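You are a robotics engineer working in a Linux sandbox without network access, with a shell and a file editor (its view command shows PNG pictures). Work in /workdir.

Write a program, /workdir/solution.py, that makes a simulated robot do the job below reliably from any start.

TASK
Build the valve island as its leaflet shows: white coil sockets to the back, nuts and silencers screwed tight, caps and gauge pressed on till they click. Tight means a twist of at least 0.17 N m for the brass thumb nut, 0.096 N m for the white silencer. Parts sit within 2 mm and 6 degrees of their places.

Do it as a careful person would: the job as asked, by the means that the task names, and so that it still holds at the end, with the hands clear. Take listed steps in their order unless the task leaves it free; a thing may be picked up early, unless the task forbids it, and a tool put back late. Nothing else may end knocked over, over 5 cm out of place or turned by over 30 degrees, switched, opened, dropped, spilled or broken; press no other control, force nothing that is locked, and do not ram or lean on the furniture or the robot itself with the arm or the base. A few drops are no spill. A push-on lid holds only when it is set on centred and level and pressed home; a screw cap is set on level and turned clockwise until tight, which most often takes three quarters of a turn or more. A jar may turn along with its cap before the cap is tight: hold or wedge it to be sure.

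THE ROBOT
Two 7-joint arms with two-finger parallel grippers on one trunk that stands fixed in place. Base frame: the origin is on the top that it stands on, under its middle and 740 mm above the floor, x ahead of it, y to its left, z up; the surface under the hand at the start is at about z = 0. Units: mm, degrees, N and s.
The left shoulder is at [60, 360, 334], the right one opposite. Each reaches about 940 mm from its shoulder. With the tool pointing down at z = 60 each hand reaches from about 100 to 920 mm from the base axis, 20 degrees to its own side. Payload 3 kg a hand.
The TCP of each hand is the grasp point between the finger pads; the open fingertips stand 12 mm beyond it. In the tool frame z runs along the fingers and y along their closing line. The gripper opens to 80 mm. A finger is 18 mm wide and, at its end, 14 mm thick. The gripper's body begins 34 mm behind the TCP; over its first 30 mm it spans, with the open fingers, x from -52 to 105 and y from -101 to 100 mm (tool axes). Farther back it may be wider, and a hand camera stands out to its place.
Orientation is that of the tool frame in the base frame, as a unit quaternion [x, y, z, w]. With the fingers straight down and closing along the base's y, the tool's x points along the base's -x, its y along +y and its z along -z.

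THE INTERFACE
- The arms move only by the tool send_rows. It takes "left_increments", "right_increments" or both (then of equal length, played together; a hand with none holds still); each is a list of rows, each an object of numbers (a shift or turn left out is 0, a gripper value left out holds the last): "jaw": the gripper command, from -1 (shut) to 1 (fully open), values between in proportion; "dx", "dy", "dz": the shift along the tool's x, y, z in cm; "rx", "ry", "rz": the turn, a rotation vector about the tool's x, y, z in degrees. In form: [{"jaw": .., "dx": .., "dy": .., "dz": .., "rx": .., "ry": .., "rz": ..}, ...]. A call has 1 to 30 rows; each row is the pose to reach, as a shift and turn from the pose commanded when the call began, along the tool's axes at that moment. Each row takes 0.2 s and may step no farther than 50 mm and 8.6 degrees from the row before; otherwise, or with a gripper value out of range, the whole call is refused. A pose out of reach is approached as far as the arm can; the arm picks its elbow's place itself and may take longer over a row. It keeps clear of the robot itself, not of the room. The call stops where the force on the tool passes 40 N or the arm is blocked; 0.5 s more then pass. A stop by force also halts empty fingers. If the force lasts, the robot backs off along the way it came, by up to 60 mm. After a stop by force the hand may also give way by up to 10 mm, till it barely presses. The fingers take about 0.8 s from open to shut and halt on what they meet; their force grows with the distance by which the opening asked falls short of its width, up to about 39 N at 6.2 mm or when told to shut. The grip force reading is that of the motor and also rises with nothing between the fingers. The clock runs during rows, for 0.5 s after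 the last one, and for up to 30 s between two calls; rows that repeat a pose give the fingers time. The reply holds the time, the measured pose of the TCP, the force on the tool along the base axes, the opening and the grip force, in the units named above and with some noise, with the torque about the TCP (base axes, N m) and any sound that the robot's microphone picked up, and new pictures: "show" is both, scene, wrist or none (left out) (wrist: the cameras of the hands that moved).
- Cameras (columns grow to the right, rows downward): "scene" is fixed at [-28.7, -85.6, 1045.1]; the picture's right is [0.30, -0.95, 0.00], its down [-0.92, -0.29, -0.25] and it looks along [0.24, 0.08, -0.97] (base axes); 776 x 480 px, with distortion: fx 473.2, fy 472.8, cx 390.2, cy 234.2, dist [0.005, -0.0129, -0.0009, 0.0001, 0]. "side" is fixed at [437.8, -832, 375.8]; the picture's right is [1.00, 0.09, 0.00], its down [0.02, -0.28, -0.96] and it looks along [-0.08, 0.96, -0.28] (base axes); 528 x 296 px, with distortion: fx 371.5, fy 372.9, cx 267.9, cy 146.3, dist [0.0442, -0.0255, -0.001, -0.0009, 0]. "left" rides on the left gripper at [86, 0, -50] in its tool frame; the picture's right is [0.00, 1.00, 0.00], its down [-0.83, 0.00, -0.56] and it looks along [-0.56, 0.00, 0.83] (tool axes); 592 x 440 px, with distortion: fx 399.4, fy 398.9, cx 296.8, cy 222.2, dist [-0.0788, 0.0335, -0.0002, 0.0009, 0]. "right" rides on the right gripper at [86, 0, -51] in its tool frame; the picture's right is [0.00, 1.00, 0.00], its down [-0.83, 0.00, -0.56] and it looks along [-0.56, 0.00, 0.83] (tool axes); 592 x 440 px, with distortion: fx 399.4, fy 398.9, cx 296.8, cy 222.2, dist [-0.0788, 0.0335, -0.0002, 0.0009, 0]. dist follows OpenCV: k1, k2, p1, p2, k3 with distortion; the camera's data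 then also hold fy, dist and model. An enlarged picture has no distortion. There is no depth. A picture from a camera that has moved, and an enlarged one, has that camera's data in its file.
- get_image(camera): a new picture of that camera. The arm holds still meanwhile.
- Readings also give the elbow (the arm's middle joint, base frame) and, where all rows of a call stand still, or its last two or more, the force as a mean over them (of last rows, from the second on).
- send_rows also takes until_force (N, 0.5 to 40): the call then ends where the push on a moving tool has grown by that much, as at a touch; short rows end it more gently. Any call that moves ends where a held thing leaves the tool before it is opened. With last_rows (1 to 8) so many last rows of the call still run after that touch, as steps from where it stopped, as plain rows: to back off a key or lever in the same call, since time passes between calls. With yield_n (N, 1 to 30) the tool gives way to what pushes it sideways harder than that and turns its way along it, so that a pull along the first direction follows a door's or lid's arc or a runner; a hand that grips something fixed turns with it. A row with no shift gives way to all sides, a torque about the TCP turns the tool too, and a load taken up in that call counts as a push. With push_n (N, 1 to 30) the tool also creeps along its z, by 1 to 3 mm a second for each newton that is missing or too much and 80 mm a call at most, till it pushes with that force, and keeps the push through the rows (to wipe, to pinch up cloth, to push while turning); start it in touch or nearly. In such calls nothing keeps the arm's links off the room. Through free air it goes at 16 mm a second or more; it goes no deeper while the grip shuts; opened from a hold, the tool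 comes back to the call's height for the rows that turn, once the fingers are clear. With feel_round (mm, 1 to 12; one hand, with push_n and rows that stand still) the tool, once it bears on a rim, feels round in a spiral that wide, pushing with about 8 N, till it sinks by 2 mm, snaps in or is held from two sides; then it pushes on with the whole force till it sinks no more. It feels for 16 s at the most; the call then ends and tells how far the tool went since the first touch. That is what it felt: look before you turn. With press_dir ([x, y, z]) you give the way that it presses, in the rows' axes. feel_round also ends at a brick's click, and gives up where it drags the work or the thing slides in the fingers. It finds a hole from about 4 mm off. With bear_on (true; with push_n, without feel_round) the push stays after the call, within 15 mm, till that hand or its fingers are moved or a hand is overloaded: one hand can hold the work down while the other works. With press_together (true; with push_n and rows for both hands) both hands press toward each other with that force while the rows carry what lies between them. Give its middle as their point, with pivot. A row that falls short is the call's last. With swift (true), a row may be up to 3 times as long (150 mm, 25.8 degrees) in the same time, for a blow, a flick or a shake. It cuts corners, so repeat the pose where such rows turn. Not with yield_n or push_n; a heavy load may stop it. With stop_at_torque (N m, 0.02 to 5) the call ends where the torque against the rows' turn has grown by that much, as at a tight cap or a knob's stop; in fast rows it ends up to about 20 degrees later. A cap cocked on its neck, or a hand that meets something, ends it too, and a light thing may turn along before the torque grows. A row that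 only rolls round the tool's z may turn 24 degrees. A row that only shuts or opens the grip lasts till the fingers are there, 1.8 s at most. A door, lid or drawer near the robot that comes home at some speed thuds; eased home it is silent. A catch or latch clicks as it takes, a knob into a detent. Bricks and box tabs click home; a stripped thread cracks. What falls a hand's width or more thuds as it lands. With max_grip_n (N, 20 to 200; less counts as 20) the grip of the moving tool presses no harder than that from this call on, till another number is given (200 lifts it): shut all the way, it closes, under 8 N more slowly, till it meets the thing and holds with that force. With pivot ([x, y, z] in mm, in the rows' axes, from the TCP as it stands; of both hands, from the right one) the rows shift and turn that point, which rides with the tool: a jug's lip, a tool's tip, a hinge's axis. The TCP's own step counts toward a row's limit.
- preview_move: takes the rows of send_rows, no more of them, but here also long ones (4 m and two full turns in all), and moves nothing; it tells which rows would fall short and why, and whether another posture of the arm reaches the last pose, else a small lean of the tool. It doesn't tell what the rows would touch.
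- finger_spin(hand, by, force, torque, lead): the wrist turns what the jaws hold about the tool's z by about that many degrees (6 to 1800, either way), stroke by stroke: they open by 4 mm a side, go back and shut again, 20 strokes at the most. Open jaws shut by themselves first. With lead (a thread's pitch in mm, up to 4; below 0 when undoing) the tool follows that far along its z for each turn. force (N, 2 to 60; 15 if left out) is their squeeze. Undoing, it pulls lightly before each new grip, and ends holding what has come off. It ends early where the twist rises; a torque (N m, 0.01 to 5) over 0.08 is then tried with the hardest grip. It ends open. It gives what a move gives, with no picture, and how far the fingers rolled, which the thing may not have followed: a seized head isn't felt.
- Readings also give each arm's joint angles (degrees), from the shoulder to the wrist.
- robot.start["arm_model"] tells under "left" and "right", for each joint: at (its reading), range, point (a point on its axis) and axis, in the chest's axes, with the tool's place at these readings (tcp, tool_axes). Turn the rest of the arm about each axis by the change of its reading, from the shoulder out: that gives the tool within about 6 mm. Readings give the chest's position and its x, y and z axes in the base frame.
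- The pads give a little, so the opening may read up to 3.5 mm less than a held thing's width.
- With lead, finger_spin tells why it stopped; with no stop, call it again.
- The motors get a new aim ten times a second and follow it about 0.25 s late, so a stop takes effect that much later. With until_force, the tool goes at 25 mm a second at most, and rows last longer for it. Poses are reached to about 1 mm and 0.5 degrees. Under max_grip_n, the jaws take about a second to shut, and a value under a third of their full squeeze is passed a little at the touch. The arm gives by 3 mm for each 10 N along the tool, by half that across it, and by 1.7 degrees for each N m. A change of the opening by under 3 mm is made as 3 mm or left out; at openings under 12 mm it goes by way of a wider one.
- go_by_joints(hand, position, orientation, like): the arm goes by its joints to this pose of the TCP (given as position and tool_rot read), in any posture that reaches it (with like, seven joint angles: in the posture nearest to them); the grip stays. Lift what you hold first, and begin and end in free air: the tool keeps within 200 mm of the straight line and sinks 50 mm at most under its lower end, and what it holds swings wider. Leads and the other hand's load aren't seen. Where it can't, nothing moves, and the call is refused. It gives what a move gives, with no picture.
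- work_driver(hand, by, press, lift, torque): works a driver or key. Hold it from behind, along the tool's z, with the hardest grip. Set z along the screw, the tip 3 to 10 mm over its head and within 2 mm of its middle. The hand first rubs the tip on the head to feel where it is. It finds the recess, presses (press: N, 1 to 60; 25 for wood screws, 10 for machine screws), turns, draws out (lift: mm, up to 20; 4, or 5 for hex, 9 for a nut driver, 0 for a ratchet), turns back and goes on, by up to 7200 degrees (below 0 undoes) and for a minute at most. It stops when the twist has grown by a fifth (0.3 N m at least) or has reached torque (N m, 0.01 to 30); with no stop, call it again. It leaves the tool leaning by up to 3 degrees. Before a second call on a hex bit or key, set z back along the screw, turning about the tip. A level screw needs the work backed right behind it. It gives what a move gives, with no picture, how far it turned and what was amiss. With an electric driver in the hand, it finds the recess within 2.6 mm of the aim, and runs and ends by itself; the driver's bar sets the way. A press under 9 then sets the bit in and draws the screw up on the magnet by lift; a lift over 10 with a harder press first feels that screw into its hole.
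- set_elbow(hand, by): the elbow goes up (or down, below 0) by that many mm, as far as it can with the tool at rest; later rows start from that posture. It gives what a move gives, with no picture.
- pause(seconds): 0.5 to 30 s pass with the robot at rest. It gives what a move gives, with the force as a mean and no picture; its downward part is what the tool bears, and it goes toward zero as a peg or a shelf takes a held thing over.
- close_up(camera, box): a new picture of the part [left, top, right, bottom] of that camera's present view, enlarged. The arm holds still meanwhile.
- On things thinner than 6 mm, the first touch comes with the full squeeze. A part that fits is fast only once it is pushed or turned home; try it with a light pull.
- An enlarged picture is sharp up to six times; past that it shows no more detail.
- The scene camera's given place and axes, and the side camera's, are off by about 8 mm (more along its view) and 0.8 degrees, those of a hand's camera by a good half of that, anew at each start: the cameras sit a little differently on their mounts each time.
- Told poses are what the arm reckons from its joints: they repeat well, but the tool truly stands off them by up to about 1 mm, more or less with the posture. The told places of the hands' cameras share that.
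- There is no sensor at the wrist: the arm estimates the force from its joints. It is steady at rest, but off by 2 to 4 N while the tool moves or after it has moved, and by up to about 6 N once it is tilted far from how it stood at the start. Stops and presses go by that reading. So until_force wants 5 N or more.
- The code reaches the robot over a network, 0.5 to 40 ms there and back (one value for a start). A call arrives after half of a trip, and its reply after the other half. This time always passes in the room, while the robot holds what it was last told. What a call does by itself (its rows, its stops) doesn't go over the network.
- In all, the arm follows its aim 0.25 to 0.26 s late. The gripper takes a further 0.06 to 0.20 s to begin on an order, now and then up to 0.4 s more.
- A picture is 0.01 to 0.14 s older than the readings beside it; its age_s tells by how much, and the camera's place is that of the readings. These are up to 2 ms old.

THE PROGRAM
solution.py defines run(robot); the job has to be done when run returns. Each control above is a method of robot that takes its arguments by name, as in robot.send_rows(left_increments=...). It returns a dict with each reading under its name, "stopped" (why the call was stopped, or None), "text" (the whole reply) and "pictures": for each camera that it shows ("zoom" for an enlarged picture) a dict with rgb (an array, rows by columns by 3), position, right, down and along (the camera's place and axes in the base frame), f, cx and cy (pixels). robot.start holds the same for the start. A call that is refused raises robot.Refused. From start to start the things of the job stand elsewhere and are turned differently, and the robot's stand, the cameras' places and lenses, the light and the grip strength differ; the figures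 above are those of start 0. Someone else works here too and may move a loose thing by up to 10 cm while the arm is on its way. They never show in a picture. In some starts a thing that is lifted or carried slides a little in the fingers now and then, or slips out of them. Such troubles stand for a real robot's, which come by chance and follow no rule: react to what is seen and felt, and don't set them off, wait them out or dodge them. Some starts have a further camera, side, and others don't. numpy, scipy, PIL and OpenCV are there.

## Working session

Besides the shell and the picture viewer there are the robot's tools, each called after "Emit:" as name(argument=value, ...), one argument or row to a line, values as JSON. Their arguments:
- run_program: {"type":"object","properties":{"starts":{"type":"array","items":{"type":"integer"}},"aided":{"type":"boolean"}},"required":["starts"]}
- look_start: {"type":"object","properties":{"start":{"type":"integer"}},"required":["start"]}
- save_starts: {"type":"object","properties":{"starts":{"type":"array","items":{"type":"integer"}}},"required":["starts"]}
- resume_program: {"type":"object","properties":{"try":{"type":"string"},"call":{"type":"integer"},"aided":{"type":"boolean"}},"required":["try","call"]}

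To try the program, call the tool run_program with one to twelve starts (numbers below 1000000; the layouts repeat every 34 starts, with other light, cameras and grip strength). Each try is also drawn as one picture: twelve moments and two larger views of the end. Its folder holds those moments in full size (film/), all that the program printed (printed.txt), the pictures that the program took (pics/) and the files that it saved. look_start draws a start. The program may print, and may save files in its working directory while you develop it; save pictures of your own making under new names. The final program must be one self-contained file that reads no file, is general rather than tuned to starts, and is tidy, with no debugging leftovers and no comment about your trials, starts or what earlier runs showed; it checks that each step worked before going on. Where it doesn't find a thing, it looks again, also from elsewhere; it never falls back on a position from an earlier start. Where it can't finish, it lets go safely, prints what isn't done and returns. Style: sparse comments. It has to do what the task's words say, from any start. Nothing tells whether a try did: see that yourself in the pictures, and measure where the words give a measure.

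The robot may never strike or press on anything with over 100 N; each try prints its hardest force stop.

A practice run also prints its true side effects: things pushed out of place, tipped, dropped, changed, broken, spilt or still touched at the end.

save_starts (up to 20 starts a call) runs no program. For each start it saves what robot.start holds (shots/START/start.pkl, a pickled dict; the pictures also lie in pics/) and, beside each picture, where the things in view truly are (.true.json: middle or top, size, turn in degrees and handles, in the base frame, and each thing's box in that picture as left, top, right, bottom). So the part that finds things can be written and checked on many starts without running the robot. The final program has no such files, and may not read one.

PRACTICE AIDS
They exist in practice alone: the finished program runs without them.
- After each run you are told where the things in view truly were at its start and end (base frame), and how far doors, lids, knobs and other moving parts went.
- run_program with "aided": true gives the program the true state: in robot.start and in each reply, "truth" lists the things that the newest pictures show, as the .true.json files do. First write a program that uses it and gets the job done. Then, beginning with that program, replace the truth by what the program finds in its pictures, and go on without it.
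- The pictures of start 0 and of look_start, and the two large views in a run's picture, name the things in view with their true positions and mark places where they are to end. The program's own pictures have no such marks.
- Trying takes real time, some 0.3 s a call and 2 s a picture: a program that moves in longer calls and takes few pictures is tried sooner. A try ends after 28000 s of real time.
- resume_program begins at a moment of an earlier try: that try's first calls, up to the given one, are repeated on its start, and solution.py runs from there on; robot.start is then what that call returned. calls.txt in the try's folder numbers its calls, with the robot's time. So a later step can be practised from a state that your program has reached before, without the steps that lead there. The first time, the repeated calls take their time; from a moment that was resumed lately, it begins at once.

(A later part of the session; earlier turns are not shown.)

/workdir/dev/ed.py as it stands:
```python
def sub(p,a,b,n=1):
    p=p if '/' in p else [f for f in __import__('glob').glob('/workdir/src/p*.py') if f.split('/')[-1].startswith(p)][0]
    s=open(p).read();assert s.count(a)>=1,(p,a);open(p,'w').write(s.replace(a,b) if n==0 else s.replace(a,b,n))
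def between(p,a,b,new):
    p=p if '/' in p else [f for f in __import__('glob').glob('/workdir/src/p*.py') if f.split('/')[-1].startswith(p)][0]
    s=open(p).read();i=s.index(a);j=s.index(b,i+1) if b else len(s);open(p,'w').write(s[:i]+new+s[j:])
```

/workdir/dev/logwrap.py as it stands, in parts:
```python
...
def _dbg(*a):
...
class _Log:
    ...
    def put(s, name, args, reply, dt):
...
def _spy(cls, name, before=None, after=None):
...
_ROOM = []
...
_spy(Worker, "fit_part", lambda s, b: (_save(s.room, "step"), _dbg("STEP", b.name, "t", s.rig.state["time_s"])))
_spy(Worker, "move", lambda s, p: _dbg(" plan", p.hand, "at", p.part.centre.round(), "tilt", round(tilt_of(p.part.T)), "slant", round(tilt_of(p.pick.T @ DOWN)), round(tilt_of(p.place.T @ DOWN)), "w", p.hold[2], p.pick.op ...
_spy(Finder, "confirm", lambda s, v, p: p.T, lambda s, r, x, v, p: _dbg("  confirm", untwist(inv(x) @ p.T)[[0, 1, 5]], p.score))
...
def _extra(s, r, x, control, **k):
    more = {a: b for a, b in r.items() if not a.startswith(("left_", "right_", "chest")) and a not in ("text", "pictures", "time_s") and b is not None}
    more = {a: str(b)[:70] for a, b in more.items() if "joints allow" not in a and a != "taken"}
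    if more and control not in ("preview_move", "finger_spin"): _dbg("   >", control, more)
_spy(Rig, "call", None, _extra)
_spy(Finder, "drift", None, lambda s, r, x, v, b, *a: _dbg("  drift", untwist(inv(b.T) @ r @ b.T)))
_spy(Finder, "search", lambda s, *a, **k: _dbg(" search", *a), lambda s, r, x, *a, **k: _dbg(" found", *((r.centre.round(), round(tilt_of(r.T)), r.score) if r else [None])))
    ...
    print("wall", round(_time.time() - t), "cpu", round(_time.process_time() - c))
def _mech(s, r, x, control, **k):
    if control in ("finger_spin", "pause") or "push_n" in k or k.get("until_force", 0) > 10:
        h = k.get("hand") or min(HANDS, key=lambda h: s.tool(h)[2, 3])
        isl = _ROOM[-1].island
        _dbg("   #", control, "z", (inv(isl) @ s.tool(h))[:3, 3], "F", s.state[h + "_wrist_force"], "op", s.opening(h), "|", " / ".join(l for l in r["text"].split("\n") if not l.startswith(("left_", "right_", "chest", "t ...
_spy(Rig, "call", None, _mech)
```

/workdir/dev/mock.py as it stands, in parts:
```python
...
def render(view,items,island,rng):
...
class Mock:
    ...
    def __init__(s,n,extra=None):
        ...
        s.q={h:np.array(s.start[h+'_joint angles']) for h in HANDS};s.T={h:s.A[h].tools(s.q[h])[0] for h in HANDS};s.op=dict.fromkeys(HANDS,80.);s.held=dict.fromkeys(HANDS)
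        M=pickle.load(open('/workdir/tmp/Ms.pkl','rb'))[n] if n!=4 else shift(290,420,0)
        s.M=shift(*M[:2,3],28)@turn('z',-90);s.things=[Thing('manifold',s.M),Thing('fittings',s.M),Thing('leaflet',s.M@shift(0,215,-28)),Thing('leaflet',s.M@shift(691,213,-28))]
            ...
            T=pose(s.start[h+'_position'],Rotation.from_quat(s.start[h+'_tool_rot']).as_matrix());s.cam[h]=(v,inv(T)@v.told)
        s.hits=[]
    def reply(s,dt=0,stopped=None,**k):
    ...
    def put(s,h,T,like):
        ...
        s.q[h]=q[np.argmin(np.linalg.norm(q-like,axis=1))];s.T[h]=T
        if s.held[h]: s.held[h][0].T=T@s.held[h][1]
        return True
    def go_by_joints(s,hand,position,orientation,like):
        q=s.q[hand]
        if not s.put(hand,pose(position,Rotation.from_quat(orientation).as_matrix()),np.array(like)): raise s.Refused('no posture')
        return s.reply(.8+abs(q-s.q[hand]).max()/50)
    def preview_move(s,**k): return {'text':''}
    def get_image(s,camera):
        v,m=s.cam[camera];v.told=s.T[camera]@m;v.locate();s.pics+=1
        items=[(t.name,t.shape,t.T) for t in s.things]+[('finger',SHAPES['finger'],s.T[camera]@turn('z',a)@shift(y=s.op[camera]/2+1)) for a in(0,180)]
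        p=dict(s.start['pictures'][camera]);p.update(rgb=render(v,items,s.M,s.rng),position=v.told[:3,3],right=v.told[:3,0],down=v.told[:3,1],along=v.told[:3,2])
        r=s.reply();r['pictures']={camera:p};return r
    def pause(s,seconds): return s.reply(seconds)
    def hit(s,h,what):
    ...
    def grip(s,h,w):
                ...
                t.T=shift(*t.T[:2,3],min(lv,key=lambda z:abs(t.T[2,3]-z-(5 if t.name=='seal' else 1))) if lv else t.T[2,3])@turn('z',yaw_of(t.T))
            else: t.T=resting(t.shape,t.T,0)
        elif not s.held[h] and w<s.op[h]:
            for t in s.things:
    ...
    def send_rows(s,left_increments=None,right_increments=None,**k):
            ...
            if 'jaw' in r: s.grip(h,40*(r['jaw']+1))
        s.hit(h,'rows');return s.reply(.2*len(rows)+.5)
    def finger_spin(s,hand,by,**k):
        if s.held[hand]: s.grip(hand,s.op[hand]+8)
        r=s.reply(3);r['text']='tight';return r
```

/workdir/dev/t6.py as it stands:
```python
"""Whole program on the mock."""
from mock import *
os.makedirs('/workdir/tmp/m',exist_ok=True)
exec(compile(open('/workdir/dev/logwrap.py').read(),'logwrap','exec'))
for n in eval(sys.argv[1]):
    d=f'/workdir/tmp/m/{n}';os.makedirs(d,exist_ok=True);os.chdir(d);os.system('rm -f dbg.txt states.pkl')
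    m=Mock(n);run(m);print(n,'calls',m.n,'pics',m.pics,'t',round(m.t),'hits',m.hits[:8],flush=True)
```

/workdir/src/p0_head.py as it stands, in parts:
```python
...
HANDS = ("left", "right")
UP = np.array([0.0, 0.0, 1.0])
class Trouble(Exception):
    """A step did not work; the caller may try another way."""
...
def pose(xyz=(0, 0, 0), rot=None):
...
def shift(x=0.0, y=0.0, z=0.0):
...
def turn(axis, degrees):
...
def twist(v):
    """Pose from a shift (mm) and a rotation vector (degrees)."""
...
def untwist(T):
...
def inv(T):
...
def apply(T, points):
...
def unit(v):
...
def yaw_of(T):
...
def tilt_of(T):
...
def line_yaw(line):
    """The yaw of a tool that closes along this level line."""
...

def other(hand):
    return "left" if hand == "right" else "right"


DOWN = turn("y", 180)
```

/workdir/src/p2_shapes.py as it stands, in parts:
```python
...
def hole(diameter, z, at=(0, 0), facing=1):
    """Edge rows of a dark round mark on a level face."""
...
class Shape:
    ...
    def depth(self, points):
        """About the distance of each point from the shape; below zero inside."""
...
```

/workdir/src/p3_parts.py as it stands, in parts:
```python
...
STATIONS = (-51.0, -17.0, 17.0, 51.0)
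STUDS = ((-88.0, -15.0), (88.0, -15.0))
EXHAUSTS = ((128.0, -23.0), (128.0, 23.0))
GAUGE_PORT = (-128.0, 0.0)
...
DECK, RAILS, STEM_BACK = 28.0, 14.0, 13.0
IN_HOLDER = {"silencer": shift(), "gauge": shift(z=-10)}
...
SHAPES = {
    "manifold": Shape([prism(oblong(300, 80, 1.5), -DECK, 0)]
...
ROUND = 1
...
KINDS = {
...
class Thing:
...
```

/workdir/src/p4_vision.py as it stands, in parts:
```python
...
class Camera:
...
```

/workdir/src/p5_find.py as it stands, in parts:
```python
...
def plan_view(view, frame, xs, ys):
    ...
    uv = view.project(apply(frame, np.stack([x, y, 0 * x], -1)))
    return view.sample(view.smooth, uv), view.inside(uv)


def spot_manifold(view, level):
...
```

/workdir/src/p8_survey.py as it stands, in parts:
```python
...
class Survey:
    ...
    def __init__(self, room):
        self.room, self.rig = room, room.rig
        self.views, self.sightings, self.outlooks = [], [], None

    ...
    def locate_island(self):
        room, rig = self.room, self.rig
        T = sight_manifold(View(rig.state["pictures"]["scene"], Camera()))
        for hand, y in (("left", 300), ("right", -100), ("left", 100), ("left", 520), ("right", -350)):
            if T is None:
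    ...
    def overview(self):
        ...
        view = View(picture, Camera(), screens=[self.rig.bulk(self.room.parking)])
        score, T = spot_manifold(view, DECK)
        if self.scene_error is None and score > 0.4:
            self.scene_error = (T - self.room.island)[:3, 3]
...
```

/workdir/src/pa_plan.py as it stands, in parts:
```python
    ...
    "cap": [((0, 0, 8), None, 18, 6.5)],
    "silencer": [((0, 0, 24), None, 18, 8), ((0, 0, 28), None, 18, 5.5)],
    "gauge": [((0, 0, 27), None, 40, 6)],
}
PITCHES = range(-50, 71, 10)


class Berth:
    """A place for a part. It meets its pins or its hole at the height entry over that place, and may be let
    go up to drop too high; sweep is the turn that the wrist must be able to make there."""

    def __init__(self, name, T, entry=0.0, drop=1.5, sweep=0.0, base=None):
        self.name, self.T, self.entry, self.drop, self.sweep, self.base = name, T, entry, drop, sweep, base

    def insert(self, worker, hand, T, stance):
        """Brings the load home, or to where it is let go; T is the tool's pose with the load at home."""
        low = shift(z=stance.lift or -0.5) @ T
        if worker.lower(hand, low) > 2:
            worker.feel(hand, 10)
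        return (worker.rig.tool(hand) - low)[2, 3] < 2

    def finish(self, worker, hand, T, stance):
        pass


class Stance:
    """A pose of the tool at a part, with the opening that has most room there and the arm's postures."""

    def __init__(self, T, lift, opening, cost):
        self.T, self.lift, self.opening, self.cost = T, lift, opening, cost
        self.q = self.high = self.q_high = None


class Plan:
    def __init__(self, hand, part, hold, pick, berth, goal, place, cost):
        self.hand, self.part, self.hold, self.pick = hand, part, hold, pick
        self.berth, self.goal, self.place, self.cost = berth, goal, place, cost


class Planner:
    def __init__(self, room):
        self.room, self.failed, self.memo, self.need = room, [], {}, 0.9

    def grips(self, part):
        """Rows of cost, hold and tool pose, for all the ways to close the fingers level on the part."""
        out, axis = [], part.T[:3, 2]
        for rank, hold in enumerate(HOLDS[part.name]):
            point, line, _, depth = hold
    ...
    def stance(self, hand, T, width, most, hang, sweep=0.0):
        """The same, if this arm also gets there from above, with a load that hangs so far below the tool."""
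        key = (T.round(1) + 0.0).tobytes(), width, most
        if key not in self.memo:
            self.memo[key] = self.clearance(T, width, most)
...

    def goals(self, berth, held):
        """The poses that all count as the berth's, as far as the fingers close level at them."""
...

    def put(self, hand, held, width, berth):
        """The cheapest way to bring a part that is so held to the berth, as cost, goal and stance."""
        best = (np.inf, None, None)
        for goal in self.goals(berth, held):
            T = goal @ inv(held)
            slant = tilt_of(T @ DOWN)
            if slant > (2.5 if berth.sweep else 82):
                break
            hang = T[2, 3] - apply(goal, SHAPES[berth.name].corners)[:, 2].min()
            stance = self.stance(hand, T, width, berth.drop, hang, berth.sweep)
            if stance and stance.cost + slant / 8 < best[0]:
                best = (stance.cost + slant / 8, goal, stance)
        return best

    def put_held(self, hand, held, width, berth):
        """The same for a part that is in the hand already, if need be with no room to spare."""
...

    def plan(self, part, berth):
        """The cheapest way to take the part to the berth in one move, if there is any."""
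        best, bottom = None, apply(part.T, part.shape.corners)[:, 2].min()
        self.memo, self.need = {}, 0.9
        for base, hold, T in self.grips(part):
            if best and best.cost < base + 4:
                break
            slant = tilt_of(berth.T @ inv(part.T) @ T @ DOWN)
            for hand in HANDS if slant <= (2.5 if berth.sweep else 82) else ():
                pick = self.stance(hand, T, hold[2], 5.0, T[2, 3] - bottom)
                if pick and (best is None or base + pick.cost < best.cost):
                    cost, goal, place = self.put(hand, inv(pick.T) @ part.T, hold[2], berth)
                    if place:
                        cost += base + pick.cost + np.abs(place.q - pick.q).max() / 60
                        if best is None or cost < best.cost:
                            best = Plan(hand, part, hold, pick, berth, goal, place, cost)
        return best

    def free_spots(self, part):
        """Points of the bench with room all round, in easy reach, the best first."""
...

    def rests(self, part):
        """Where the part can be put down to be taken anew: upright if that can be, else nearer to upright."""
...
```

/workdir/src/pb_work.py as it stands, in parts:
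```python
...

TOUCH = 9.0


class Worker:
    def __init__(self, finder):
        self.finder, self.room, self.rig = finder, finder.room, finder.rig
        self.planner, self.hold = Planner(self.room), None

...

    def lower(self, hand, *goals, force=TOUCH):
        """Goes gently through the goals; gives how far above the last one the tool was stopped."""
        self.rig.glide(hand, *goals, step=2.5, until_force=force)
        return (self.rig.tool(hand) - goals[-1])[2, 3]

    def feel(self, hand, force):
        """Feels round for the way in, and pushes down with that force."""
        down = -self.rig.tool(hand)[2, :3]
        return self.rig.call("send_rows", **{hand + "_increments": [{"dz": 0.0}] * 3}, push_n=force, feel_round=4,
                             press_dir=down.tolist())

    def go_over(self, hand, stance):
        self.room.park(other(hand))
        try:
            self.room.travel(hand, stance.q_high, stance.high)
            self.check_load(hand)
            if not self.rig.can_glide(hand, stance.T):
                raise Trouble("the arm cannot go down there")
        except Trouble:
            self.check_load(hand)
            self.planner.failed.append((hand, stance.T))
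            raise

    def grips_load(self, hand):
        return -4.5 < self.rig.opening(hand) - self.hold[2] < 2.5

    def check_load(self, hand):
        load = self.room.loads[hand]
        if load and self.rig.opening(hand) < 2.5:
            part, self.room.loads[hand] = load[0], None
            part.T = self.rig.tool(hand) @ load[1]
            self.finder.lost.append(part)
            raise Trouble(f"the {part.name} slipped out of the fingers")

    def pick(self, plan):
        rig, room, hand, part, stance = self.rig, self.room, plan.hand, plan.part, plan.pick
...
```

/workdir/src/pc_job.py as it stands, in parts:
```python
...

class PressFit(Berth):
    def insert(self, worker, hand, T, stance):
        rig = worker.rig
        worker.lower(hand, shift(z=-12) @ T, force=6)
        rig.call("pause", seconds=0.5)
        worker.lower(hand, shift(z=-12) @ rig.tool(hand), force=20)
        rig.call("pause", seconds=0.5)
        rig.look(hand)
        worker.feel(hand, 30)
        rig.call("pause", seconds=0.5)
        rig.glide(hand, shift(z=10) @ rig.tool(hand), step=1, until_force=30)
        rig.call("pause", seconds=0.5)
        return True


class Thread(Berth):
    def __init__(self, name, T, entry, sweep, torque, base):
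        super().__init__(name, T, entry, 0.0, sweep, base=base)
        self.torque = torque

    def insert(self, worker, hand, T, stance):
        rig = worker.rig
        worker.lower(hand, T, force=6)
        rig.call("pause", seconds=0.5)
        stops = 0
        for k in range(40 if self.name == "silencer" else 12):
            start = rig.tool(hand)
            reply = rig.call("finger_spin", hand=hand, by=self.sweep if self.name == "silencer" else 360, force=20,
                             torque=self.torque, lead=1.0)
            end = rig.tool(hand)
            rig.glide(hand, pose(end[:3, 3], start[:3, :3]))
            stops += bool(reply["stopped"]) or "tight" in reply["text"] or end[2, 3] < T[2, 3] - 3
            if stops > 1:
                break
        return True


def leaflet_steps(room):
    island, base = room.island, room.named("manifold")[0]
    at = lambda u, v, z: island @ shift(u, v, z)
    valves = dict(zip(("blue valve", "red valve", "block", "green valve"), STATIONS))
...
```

```bash
cd /workdir; python3 - <<'E'
import sys; sys.path.insert(0,'dev')
from ed import *
between('p8','        score, T = spot_manifold(view, DECK)\n        if self.scene_error','        return view\n\n    def explore','''        if self.scene_spot is not None:
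            view.locate(shift(*(self.room.island[:3, 3] - self.scene_spot)[:2]) @ view.frame)
''')
sub('p8','self.views, self.sightings, self.outlooks = [], [], None','self.views, self.sightings, self.outlooks, self.scene_spot = [], [], None, None')
sub('p8','''        T = sight_manifold(View(rig.state["pictures"]["scene"], Camera()))
''','''        scene = View(rig.state["pictures"]["scene"], Camera())
        T = sight_manifold(scene)
        if T is not None:
            self.scene_spot = scene.on_level(scene.project(T[:3, 3]), DECK)[0]
''')
sub('pa','''((0, 0, 28), None, 18, 5.5)],''','''((0, 0, 28), None, 18, 5.5), ((0, 0, 12), Z, 40, 6)],''')
between('pa','class Berth:','class Stance:','''class Berth:
    """A place on a base for a part. The part meets its pins or its hole at the height entry over that place,
    and may be let go up to drop too high; sweep is the turn that the wrist must be able to make there."""

    fastened = False

    def __init__(self, name, T, base, entry=0.0, drop=1.5, sweep=0.0):
        self.name, self.T, self.base, self.entry, self.drop, self.sweep = name, T, base, entry, drop, sweep
        self.most_slant = 2.5 if sweep else 82

    def suits(self, part, T):
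        """Whether the hand can bring the part here after taking it at T."""
        return tilt_of(self.T @ inv(part.T) @ T @ DOWN) <= self.most_slant

    def goals(self, held):
        """The poses that all count as this place, each with a cost, as far as the fingers close level there."""
        period, line = KINDS[self.name].period, (self.T @ inv(held))[:3, 1]
        if abs(line[2]) > 0.3:
            return []
        yaws = np.arange(0, 360, period)
        if period == ROUND:
            yaws = np.arange(0, 360, 15) + yaw_of(self.T) - line_yaw(line)
        return [(0.0, pose(self.T[:3, 3], (turn("z", yaw) @ self.T)[:3, :3])) for yaw in yaws]

    def has(self, part):
        """Whether the part stands in this place already, home or not."""
        off = part.T[:3, 3] - self.T[:3, 3]
        return np.hypot(*off[:2]) < 2.5 and -3 < off[2] < self.entry + 1 and tilt_of(part.T) < 6

    def seat(self, worker, hand, T, stance):
        """Brings the load down to where it is let go; T is the tool's pose with the load at home."""
        height = worker.peck(hand, T, self.entry, stance.lift or -0.5, TOUCH)
        if height is not None and height > stance.lift + 2:
            worker.feel(hand, 10)
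            height = (worker.rig.tool(hand) - T)[2, 3]
        return height is not None and height < max(self.entry - 4, stance.lift + 2)

    def fasten(self, worker, hand, T, stance):
        pass


class Rest:
    """A free spot where a part is to lie with its axis tilt degrees off the vertical, and toward heading if that
    is given. It may be let go a little short of that tilt, and then settles."""

    base, sweep, most_slant = None, 0.0, 82

    def __init__(self, name, spot, tilt, heading=None):
        self.name, self.spot, self.tilt, self.heading = name, spot, tilt, heading
        self.drop = 7 if tilt == 0 and name in ("seal", "bar") else 4

    def suits(self, part, T):
        return bool(self.pitches(inv(T) @ part.T))

    def pitches(self, held):
        """Pairs of a pitch of the tool and of how far the part is from its tilt with it, the nearest first."""
        pitches = np.arange(-55, 76, 5)
        off = abs(np.degrees(np.arccos(np.clip(
            -np.sin(np.radians(pitches)) * -held[0, 2] - np.cos(np.radians(pitches)) * held[2, 2], -1, 1))) - self.tilt)
        return [(pitches[i], off[i]) for i in np.argsort(off + abs(pitches) / 100)[:9] if off[i] < LEAN]

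    def lay(self, R):
        shape = SHAPES[self.name]
        return resting(shape, shift(*self.spot) @ pose(rot=R[:3, :3]) @ shift(*-shape.middle), self.spot[2])

    def goals(self, held):
        out = []
        for pitch, off in self.pitches(held):
            R = DOWN @ turn("y", pitch) @ held
            yaws = range(0, 360, 45) if self.heading is None else [self.heading - heading_of(R)]
            out += [(0.7 * off, self.lay(turn("z", yaw) @ R)) for yaw in yaws]
        return out

    def settled(self, goal):
        axis = np.cross(UP, goal[:3, 2])
        return self.lay(twist(np.r_[0, 0, 0, unit(axis) * (self.tilt - tilt_of(goal))]) @ goal)

    def has(self, part):
        return False


''')
sub('pa','PITCHES = range(-50, 71, 10)\n','PITCHES = range(-50, 71, 10)\nTOUCH, LEAN = 9.0, 18.0\n')
sub('pb','TOUCH = 9.0\n','PECKS = [(0, 0), (1.3, 0), (-1.3, 0), (0, 1.3), (0, -1.3), (2.6, 0), (-2.6, 0)]\n')
sub('p0','def other(hand):','''def heading_of(T):
    return np.degrees(np.arctan2(T[1, 2], T[0, 2]))


def other(hand):''')
between('pa','    def goals(self, berth, held):','    def put_held(','''    def put(self, hand, held, width, berth):
        """The cheapest way to bring a part that is so held to the berth, as cost, goal and stance."""
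        best = (np.inf, None, None)
        for cost, goal in berth.goals(held):
            T = goal @ inv(held)
            slant = tilt_of(T @ DOWN)
            cost += slant / 8
            if slant <= berth.most_slant and cost + 1 < best[0]:
                hang = T[2, 3] - apply(goal, SHAPES[berth.name].corners)[:, 2].min()
                stance = self.stance(hand, T, width, berth.drop, hang, berth.sweep)
                if stance and cost + stance.cost < best[0]:
                    best = (cost + stance.cost, goal, stance)
        return best

''')
between('pa','    def plan(self, part, berth):','    def free_spots(','''    def plan(self, part, berth):
        """The cheapest way to take the part to the berth in one move, if there is any."""
        best, bottom = None, apply(part.T, part.shape.corners)[:, 2].min()
        in_place = berth.has(part) and berth.fastened
        for base, hold, T in self.grips(part):
            if best and best.cost < base + 4:
                break
            for hand in HANDS if berth.suits(part, T) else ():
                pick = self.stance(hand, T, hold[2], 5.0, T[2, 3] - bottom, berth.sweep * in_place)
                if pick and (best is None or base + pick.cost < best.cost):
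                    cost, goal, place = (0, part.T, pick) if in_place else \\
                        self.put(hand, inv(pick.T) @ part.T, hold[2], berth)
                    if place:
                        cost += base + pick.cost + np.abs(place.q - pick.q).max() / 60
                        if best is None or cost < best.cost:
                            best = Plan(hand, part, hold, pick, berth, goal, place, cost)
        return best

''')
between('pa','    def rests(self, part):',None,'''    def stands(self, part, berth=None):
        """Where the part can be stood upright to be taken anew."""
        room, name = self.room, part.name
        if name not in IN_HOLDER:
            return [Rest(name, spot, 0) for spot in self.free_spots(part)[:4]]
        holes = [Berth(name, holder.T @ shift(x, 0, 15) @ IN_HOLDER[name], holder, 8 if name == "silencer" else 10, 2)
                 for holder in room.named("holder") for x in (0, -60.3, 60.3)]
        if berth and berth.sweep:
            holes.insert(0, Berth(name, shift(z=berth.loose) @ berth.T, berth.base, berth.entry - berth.loose, 0))
        return [hole for hole in holes if not hole.has(part) and not any(
            overlap(Thing(name, hole.T), t) for t in room.others(hole.base, part) if t.name in KINDS)]

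    def beds(self, part, tilt):
        """Where the part can be laid with that tilt, those with the most room along its axis first."""
        tree = cKDTree(np.vstack([apply(t.T, t.shape.cloud)[:, :2] for t in self.room.others(part)]))
        ranked = []
        for spot, heading in itertools.product(self.free_spots(part), range(0, 360, 30)):
            lane = apply(shift(*spot) @ turn("z", heading), np.linspace((-40, 0, 0), (120, 0, 0), 9))
            merit = min(tree.query(lane[:, :2])[0].min(), 60) + 6 * np.cos(np.radians(heading - 225))
            ranked.append((merit, Rest(part.name, spot, tilt, heading)))
        return [rest for _, rest in sorted(ranked, key=lambda r: -r[0])[:10]]

    def upright(self, part, berth):
        """A move to the berth, or else to where the part stands ready for it."""
        if plan := self.plan(part, berth):
            return plan
        stands = self.stands(part, berth)
        plans = (self.plan(part, stand) for stand in stands)
        if part.name in IN_HOLDER:
            return min(filter(None, plans), key=lambda plan: plan.cost, default=None)
        return next(filter(None, plans), None)

    def forget(self):
        self.memo, self.need = {}, 0.9

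    def approach(self, part, berth):
        """The next move for a part that cannot go to the berth at once."""
        plan = self.upright(part, berth)
        if plan or tilt_of(part.T) < 20:
            return plan
        tilts = [90] if tilt_of(part.T) > 120 else []
        fallback = None
        for tilt in tilts + [round(tilt_of(part.T))]:
            for bed in self.beds(part, tilt):
                if plan := self.plan(part, bed):
                    if tilt > 120 or self.leads_on(part, bed.settled(plan.goal), berth):
                        return plan
                    fallback = fallback or plan
        return fallback

    def leads_on(self, part, T, berth):
        room, memo, there = self.room, self.memo, Thing(part.name, T)
        room.replace([part], [there])
        self.forget()
        try:
            return self.upright(there, berth) is not None
        finally:
            room.replace([there], [part])
            self.memo = memo

    def make_room(self, part):
        """A move that takes one of the part's loose neighbours out of the way."""
        near = [t for t in self.room.others(part) if t.loose and t.name in HOLDS and t.name not in ("seal", "bar")]
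        near = [t for t in near if np.linalg.norm(t.centre - part.centre) < 130]
        for thing in sorted(near, key=lambda t: np.linalg.norm(t.centre - part.centre)):
            rests = self.stands(thing) if tilt_of(thing.T) < 20 else self.beds(thing, round(tilt_of(thing.T)))[:4]
            for rest in rests:
                if plan := self.plan(thing, rest):
                    return plan
        return None

    def next_move(self, parts, berth):
        self.forget()
        plans = [plan for part in parts if (plan := self.plan(part, berth))]
        if plans:
            return min(plans, key=lambda plan: plan.cost - 100 * berth.has(plan.part))
        for way in (lambda part: self.approach(part, berth), self.make_room):
            for part in sorted(parts, key=lambda t: tilt_of(t.T)):
                if plan := way(part):
                    return plan
        return None
''')
sub('pa','key = (T.round(1) + 0.0).tobytes(), width, most\n        if key not in self.memo:','key = (T.round(1) + 0.0).tobytes(), width, most, sweep\n        if key not in self.memo:')
sub('pa','-np.sin(np.radians(pitches)) * -held[0, 2] - np.cos(np.radians(pitches)) * held[2, 2], -1, 1))) - self.tilt)','PLACEHOLDER')
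between('pa','        off = abs(np.degrees(np.arccos(np.clip(','        return [(pitches[i]','''        upward = np.sin(np.radians(pitches)) * held[0, 2] - np.cos(np.radians(pitches)) * held[2, 2]
        off = abs(np.degrees(np.arccos(upward.clip(-1, 1))) - self.tilt)
''')

between('pb','    def feel(self','    def go_over(self','''    def feel(self, hand, force):
        """Feels round for the way in, and pushes down with that force."""
        down = -self.rig.tool(hand)[2, :3]
        self.rig.call("send_rows", **{hand + "_increments": [{"dz": 0.0}] * 3}, push_n=force, feel_round=3,
                      press_dir=down.tolist())

    def peck(self, hand, T, entry, depth, force):
        """Lowers the tool to depth over T, and a little aside as long as the load stays on the rim, at entry.
        Gives the height over T at which it has gone in, or None."""
        axes, heights = turn("z", line_yaw(T[:3, 1]))[:3, :3], []

        def dip(x, y):
            at = shift(*axes @ (x, y, 0)) @ T
            if heights:
                top = max(heights) + 3
                self.rig.glide(hand, shift(z=top - heights[-1]) @ self.rig.tool(hand), shift(z=top) @ at, step=4)
            heights.append(self.lower(hand, shift(z=depth) @ at, force=force, step=1.5) + depth)
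            self.check_load(hand)

        for x, y in PECKS:
            dip(x, y)
            if heights[-1] < entry - 1.7 or heights[-1] < max(heights) - 2.5:
                return heights[-1]
        dip(*PECKS[np.argmin(heights) if np.ptp(heights) > 1.5 else 0])
        return heights[-1] if heights[-1] < max(heights) - 2.5 else None

''')
sub('pb','''    def lower(self, hand, *goals, force=TOUCH):''','''    def lower(self, hand, *goals, force=TOUCH, step=2.5):''')
sub('pb','*goals, step=2.5, until_force=force)','*goals, step=step, until_force=force)')
sub('pb','self.planner, self.hold = Planner(self.room), None','self.planner, self.hold, self.source = Planner(self.room), None, None')
between('pb','    def pick(self, plan):',None,'''    def grip(self, plan):
        rig, room, hand, part, stance = self.rig, self.room, plan.hand, plan.part, plan.pick
        self.hold, before = plan.hold, part.T
        rig.jaws(hand, stance.opening)
        self.go_over(hand, stance)
        rig.glide(hand, shift(z=45) @ stance.T @ shift(z=-30))
        self.finder.confirm(rig.look(hand), part)
        T = part.T @ inv(before) @ stance.T
        if KINDS[part.name].period == ROUND and abs(before[2, 2]) > 0.97:
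            T = shift(*(part.T - before)[:3, 3]) @ stance.T
        self.planner.need = 0.0
        fresh = self.planner.clearance(T, plan.hold[2], 1.0)
        try:
            if fresh is None:
                raise Trouble(f"no room for the fingers at the {part.name}")
            if fresh.opening != stance.opening:
                rig.jaws(hand, fresh.opening)
            if self.lower(hand, shift(z=40) @ fresh.T, fresh.T) > 2:
                raise Trouble(f"the hand met something at the {part.name}")
            rig.jaws(hand, 0)
            if not self.grips_load(hand):
                rig.jaws(hand, max(fresh.opening, rig.opening(hand) + 6))
                raise Trouble(f"the {part.name} was not gripped")
        except Trouble:
            self.planner.failed.append((hand, T))
            raise
        held = inv(rig.tool(hand)) @ part.T
        held[1, 3] -= apply(held, plan.hold[0])[1]
        room.loads[hand], self.source = (part, held), copy.copy(stance)
        self.source.T, self.source.opening = rig.tool(hand), fresh.opening
        room.replace([part], [])

    def aim(self, hand, berth, goal):
        """Looks at load and berth together; gives the tool's pose with the load at goal, and a stance for it."""
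        part, held = self.room.loads[hand]
        view = self.rig.look(hand)
        held, _ = self.finder.in_hand(view, part, held, self.hold)
        self.room.loads[hand] = (part, held)
        drift = self.finder.drift(view, berth, [(part.shape, view.tool @ held)])
        for self.planner.need in (0.9, -0.8):
            if stance := self.planner.clearance(goal @ inv(held), self.hold[2], berth.drop + 1):
                return drift @ goal @ inv(held), stance
        raise Trouble(f"the {part.name} does not sit well in the fingers")

    def descend(self, hand, T):
        if self.rig.tool(hand)[2, 3] > T[2, 3] + 25:
            self.rig.glide(hand, shift(z=20) @ T)
        self.lower(hand, T)
        self.check_load(hand)

    def unload(self, hand, T):
        """From now on the load counts as a thing that lies at T."""
        part = self.room.loads[hand][0]
        part.T, self.room.loads[hand] = T, None
        self.room.replace([], [part])

    def withdraw(self, hand, opening):
        self.rig.jaws(hand, opening)
        above = shift(z=45) @ self.rig.tool(hand)
        self.rig.glide(hand, above, above @ shift(z=-30), step=12)

    def set_down(self, hand, stance, T):
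        self.go_over(hand, stance)
        self.descend(hand, stance.T)
        self.unload(hand, T)
        self.withdraw(hand, stance.opening)

    def insert(self, hand, berth, goal, stance):
        """Brings the load into the berth; gives the tool's pose with the load at home, and the stance there."""
        self.go_over(hand, stance)
        self.descend(hand, shift(z=berth.entry + 12) @ goal @ inv(self.room.loads[hand][1]))
        for _ in range(2):
            T, stance = self.aim(hand, berth, goal)
            self.lower(hand, shift(z=berth.entry + 3) @ T)
            if berth.seat(self, hand, T, stance):
                return T, stance
            self.rig.glide(hand, shift(z=berth.entry + 12) @ T, step=8)
            self.check_load(hand)
        self.planner.failed.append((hand, T))
        raise Trouble(f"the {berth.name} does not go in")

    def verify(self, hand, part, berth):
        """Makes sure by eye that the part sits at home."""
        seen = self.finder.at_berth(self.rig.look(hand), part, berth)
        if seen.score < 0.25:
            self.rise(hand)
            if view := self.finder.close_look(part.centre):
                seen = self.finder.at_berth(view, part, berth)
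            if seen.score < 0.25:
                self.finder.lose(part)
                raise Trouble(f"the {part.name} did not stay in its place")
        off = untwist(inv(part.T) @ seen.T)
        off[5] *= KINDS[part.name].period != ROUND
        if self.finder.convincing(seen) and (np.linalg.norm(off[:3]) > 2 or np.linalg.norm(off[3:]) > 4.5):
            part.T = seen.T
            self.room.update()
            raise Trouble(f"the {part.name} is not home")
        return off, seen.score

    def move(self, plan):
        hand, part, berth = plan.hand, plan.part, plan.berth
        self.grip(plan)
        if plan.place is plan.pick:
            goal, stance = pose(berth.T[:3, 3], part.T[:3, :3]), self.source
            T = shift(z=(goal - part.T)[2, 3]) @ stance.T
        else:
            self.rise(hand, 40)
            self.check_load(hand)
            goal, stance = self.planner.put_held(hand, self.room.loads[hand][1], self.hold[2], berth)
            if berth.base is None:
                self.set_down(hand, stance, berth.settled(goal))
                return
            T, stance = self.insert(hand, berth, goal, stance)
        self.unload(hand, goal)
        try:
            berth.fasten(self, hand, T, stance)
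        finally:
            self.withdraw(hand, stance.opening)
        self.verify(hand, part, berth)

    def put_back(self, hand):
        """Sets the load down where it was taken, or failing that on a free spot, or on whatever is under it."""
        (part, held), planner = self.room.loads[hand], self.planner
        for rest in [None] + [Rest(part.name, spot, round(tilt_of(part.T))) for spot in planner.free_spots(part)[:3]]:
            try:
                self.rise(hand)
                goal, stance = planner.put_held(hand, held, self.hold[2], rest) if rest else (part.T, self.source)
                self.set_down(hand, stance, rest.settled(goal) if rest else goal)
            except Trouble as trouble:
                print(f"Putting the {part.name} down: {trouble}")
            if self.room.loads[hand] is None:
                return
        T = self.rig.tool(hand)
        self.lower(hand, shift(z=self.room.table - T[2, 3]) @ T, force=6)
        self.unload(hand, self.rig.tool(hand) @ held)
        self.finder.lose(part)
        self.withdraw(hand, self.hold[2] + 12)

    def clear_hands(self):
        for hand in HANDS:
            if self.room.loads[hand]:
                self.put_back(hand)
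            self.rise(hand)

    def fit_part(self, berth):
        """Gets a part of the berth's kind home in it, in as many moves and tries as that takes."""
        for _ in range(14):
            self.clear_hands()
            try:
                self.finder.find_lost()
                parts = [t for t in self.room.named(berth.name) if t.loose] or [self.finder.search(berth.name)]
                if parts[0] is None:
                    print(f"No {berth.name} was found.")
                    return False
                plan = self.planner.next_move(parts, berth)
                if plan is None:
                    print(f"The hands cannot get at the {berth.name}.")
                    return False
                self.move(plan)
                if plan.berth is berth:
                    plan.part.fitted = True
                    return True
            except Trouble as trouble:
                print(f"{berth.name}: {trouble}")
        return False
''')

between('pc','class PressFit(Berth):',None,'''class PressFit(Berth):
    fastened = True

    def seat(self, worker, hand, T, stance):
        worker.rig.sounds.clear()
        return worker.peck(hand, T, self.entry, -4, 6) is not None

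    def fasten(self, worker, hand, T, stance):
        """Presses till it clicks: first in the grip, then with the shut fingers on its top."""
        rig = worker.rig

        def press(*forces):
            for force in forces:
                if not {"snap", "click"} & set(" ".join(rig.sounds).replace(",", " ").split()):
                    worker.lower(hand, shift(z=-20) @ rig.tool(hand), force=force, step=1.2)
            return bool({"snap", "click"} & set(" ".join(rig.sounds).replace(",", " ").split()))

        if not press(22, 34):
            rig.jaws(hand, stance.opening)
            top = apply(self.T, SHAPES[self.name].corners)[:, 2].max()
            above = pose((*self.T[:2, 3], top + 28), rig.tool(hand)[:3, :3])
            rig.glide(hand, shift(z=30) @ rig.tool(hand), above, step=10)
            rig.jaws(hand, 0)
            worker.lower(hand, shift(z=-20) @ above, force=6)
            clicked = press(34)
            rig.glide(hand, above, step=10)
            if not clicked:
                raise Trouble(f"the {self.name} did not click")
        rig.sounds.clear()


class Thread(Berth):
    """The part drops in as far as loose over its place before the thread takes."""

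    fastened = True

    def __init__(self, name, T, base, entry, loose, stroke, torque):
        super().__init__(name, T, base, entry, 0.0, min(stroke, 90))
        self.loose, self.stroke, self.torque = loose, stroke, torque

    def seat(self, worker, hand, T, stance):
        return worker.peck(hand, T, self.entry, 0, 6) is not None or self.name == "nut"

    def fasten(self, worker, hand, T, stance):
        """Turns till the twist is there twice running."""
        rig, start, stops, turned = worker.rig, worker.rig.tool(hand), 0, 0.0
        while stops < 2:
            if turned > 360 * (self.entry + 4):
                raise Trouble(f"the {self.name} does not get tight")
            reply = rig.call("finger_spin", hand=hand, by=self.stroke, force=20, torque=self.torque, lead=1.0)
            tight = "twist" in (reply["stopped"] or "")
            stops = stops + 1 if tight and (not stops or reply["fingers rolled"] < 15) else int(tight)
            turned += max(reply["fingers rolled"], 30)
            end = rig.tool(hand)
            place = (*start[:2, 3], max(end[2, 3], T[2, 3]))
            rig.glide(hand, pose(place, (start if self.stroke <= self.sweep else end)[:3, :3]))


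def leaflet_steps(room):
    island, base = room.island, room.named("manifold")[0]

    def at(u, v, z):
        return island @ shift(u, v, z), base

    valves = dict(zip(("blue valve", "red valve", "block", "green valve"), STATIONS))
    stems = [u for name, u in valves.items() if name != "block"]
    steps = [Berth("seal", *at(u, 0, 0), entry=12, drop=7) for u in STATIONS]
    # The block has no stem to take it by, so it goes in while its neighbours' stems are not yet in the way.
    steps += [Berth(name, *at(valves[name], 0, 5), entry=7) for name in sorted(valves, key="block".__ne__)]
    steps += [Berth("bar", *at(0, STUDS[0][1], 37), entry=18.5, drop=3)]
    steps += [Thread("nut", *at(*stud, 45), entry=10.5, loose=4, stroke=540, torque=0.24) for stud in STUDS]
    steps += [Berth("coil", *at(u, STEM_BACK, 37), entry=37, drop=3) for u in stems]
    steps += [PressFit("cap", *at(u, STEM_BACK, 65), entry=9, drop=0) for u in stems]
    steps += [Thread("silencer", *at(*port, 0), entry=8, loose=4, stroke=60, torque=0.135) for port in EXHAUSTS]
    return steps + [PressFit("gauge", *at(*GAUGE_PORT, -10), entry=10, drop=0)]


def run(robot):
    room = Room(Rig(robot))
    survey = Survey(room)
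    worker, steps = Worker(Finder(survey)), None
    try:
        survey.explore()
        worker.finder.take_stock()
        steps = leaflet_steps(room)
        while steps and worker.fit_part(steps[0]):
            steps.pop(0)
    except Trouble as trouble:
        print(f"Stopped: {trouble}")
    try:
        worker.clear_hands()
        for hand in HANDS:
            room.park(hand)
    except Trouble as trouble:
        print(f"The hands could not be parked: {trouble}")
    if steps is None or steps:
        print("Not done:", "everything" if steps is None else ", ".join(step.name for step in steps))
''')
E
python3 - <<'E'
import sys; sys.path.insert(0,'/workdir/dev')
import os; os.chdir('/workdir')
from ed import *
f='/workdir/dev/logwrap.py'
sub(f,'p.berth.base.name if p.berth.base else p.berth.T[:3, 3].round()','p.berth.base.name if p.berth.base else (p.berth.spot.round(), p.berth.tilt, round(tilt_of(p.goal))), "INPLACE" * (p.place is p.pick)')
sub(f,'_spy(Finder, "drift", None, lambda s, r, x, v, b, *a: _dbg("  drift", untwist(inv(b.T) @ r @ b.T)))','_spy(Finder, "drift", None, lambda s, r, x, v, b, *a: _dbg("  drift", untwist(inv(b.T) @ r @ b.T)[[0, 1, 2, 5]]))\n_spy(Finder, "changes", None, lambda s, r, x: _dbg("  changes", *[p.round() for p in r]))\n_spy(Finder, "inspect", None, lambda s, r, x, n, p, f: _dbg("  inspect", p.round(), r and r.score))\n_spy(Worker, "peck", None, lambda s, r, x, *a: _dbg("  peck", r))')
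between(f,'def _mech(',None,'''def _mech(s, r, x, control, **k):
    if control == "finger_spin" or "push_n" in k or k.get("until_force", 0) > 10:
        h = k.get("hand") or min(HANDS, key=lambda h: s.tool(h)[2, 3])
        _dbg("   #", control, k.get("until_force", ""), (inv(_ROOM[-1].island) @ s.tool(h))[:3, 3], "op", s.opening(h), r.get("fingers rolled", ""), r.get("strokes", ""), (r["stopped"] or "")[:60] if control == "finger_spin" or "push_n" in k else "", r.get("heard", ""))
_spy(Rig, "call", None, _mech)
''')
sub(f,'if "joints allow" not in a and a != "taken"}','if "joints allow" not in a and a != "taken" and "changed by as much" not in str(b)}')
m='/workdir/dev/mock.py'
sub(m,"r=s.reply(3);r['text']='tight';return r","r=s.reply(3,'the twist');r['fingers rolled']=2;return r")
sub(m,"        s.hit(h,'rows');return s.reply(.2*len(rows)+.5)","        press=k.get('until_force',0)>10\n        if press: s.put(h,T0,s.q[h])\n        s.hit(h,'rows');return s.reply(.2*len(rows)+.5,heard='snap' if press else None)")
sub(m,"    def get_image(s,camera):\n        v,m=s.cam[camera];v.told=s.T[camera]@m;v.locate();s.pics+=1\n","    def get_image(s,camera):\n        if camera=='scene':\n            if 'scene' not in s.cam: s.cam['scene']=View(s.start['pictures']['scene'],Camera())\n            r=s.reply();r['pictures']={'scene':{**s.start['pictures']['scene'],'rgb':render(s.cam['scene'],[(t.name,t.shape,t.T) for t in s.things],s.M,s.rng)}};return r\n        v,m=s.cam[camera];v.told=s.T[camera]@m;v.locate();s.pics+=1\n")
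sub(m,"            else: t.T=resting(t.shape,t.T,0)\n","""            else:
                tl=min([0]+[tilt_of(R) for R in KINDS[t.name].fallen],key=lambda a:abs(a-tilt_of(t.T)));t.T=Rest(t.name,np.r_[t.centre[:2],0],tl).settled(t.T)
""")
sub(m,"        if s.held[h]: s.held[h][0].T=T@s.held[h][1]\n","""        if s.held[h]:
            t=s.held[h][0];z=t.T[2,3];t.T=T@s.held[h][1]
            if z<60<t.T[2,3] and t.name in s.slips:
                s.slips.remove(t.name);F=[np.eye(4)]*(t.name not in IN_HOLDER)+KINDS[t.name].fallen;s.held[h]=None;s.op[h]=0.;c=t.centre
                for i in range(999):
                    t.T=Rest(t.name,np.r_[c[:2]+s.rng.normal(0,25,2),0],0).lay(turn('z',s.rng.uniform(0,360))@F[s.rng.integers(len(F))]) if i==0 else shift(*c[:2]+s.rng.normal(0,25,2)-t.centre[:2])@t.T
                    if all(o is t or o.shape.depth(apply(inv(o.T)@t.T,t.shape.cloud)).min()>2 for o in s.things): break
                _dbg('  MOCK drop',t.name,t.centre.round(),round(tilt_of(t.T)))
""")
sub(m,"s.hits=[]","s.hits=[];s.slips=list(extra or [])")
sub('/workdir/dev/t6.py',"m=Mock(n);run(m)","import mock;mock._dbg=_dbg;m=Mock(n,sys.argv[2:]);run(m)")
E
cd dev; (timeout 560 python3 -u t6.py "[1]" > ../tmp/a.txt 2>&1 &); timeout 560 python3 -u t6.py "[27]" cap nut gauge coil "red valve" | cut -c1-200; cat ../tmp/a.txt | cut -c1-300
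```

```text
red valve: the red valve slipped out of the fingers
nut: the nut slipped out of the fingers
coil: the coil slipped out of the fingers
coil: the coil is not where it was
Not done: coil, cap, cap, cap, silencer, silencer, gauge
wall 201 cpu 200
27 calls 544 pics 81 t 801 hits []
silencer: the holder is not where it was
silencer: the holder is not where it was
silencer: the holder is not where it was
silencer: the holder is not where it was
silencer: the holder is not where it was
silencer: the holder is not where it was
silencer: the holder is not where it was
silencer: the holder is not where it was
silencer: the holder is not where it was
silencer: the holder is not where it was
silencer: the holder is not where it was
silencer: the holder is not where it was
silencer: the silencer is not home
Not done: silencer, silencer, gauge
wall 158 cpu 157
1 calls 518 pics 99 t 734 hits [(342, 'rows', 'coil', 0), (343, 'rows', 'coil', 0), (359, 'rows', 'coil', 0), (360, 'rows', 'coil', 0), (379, 'rows', 'coil', 0), (380, 'rows', 'coil', 0)]
```

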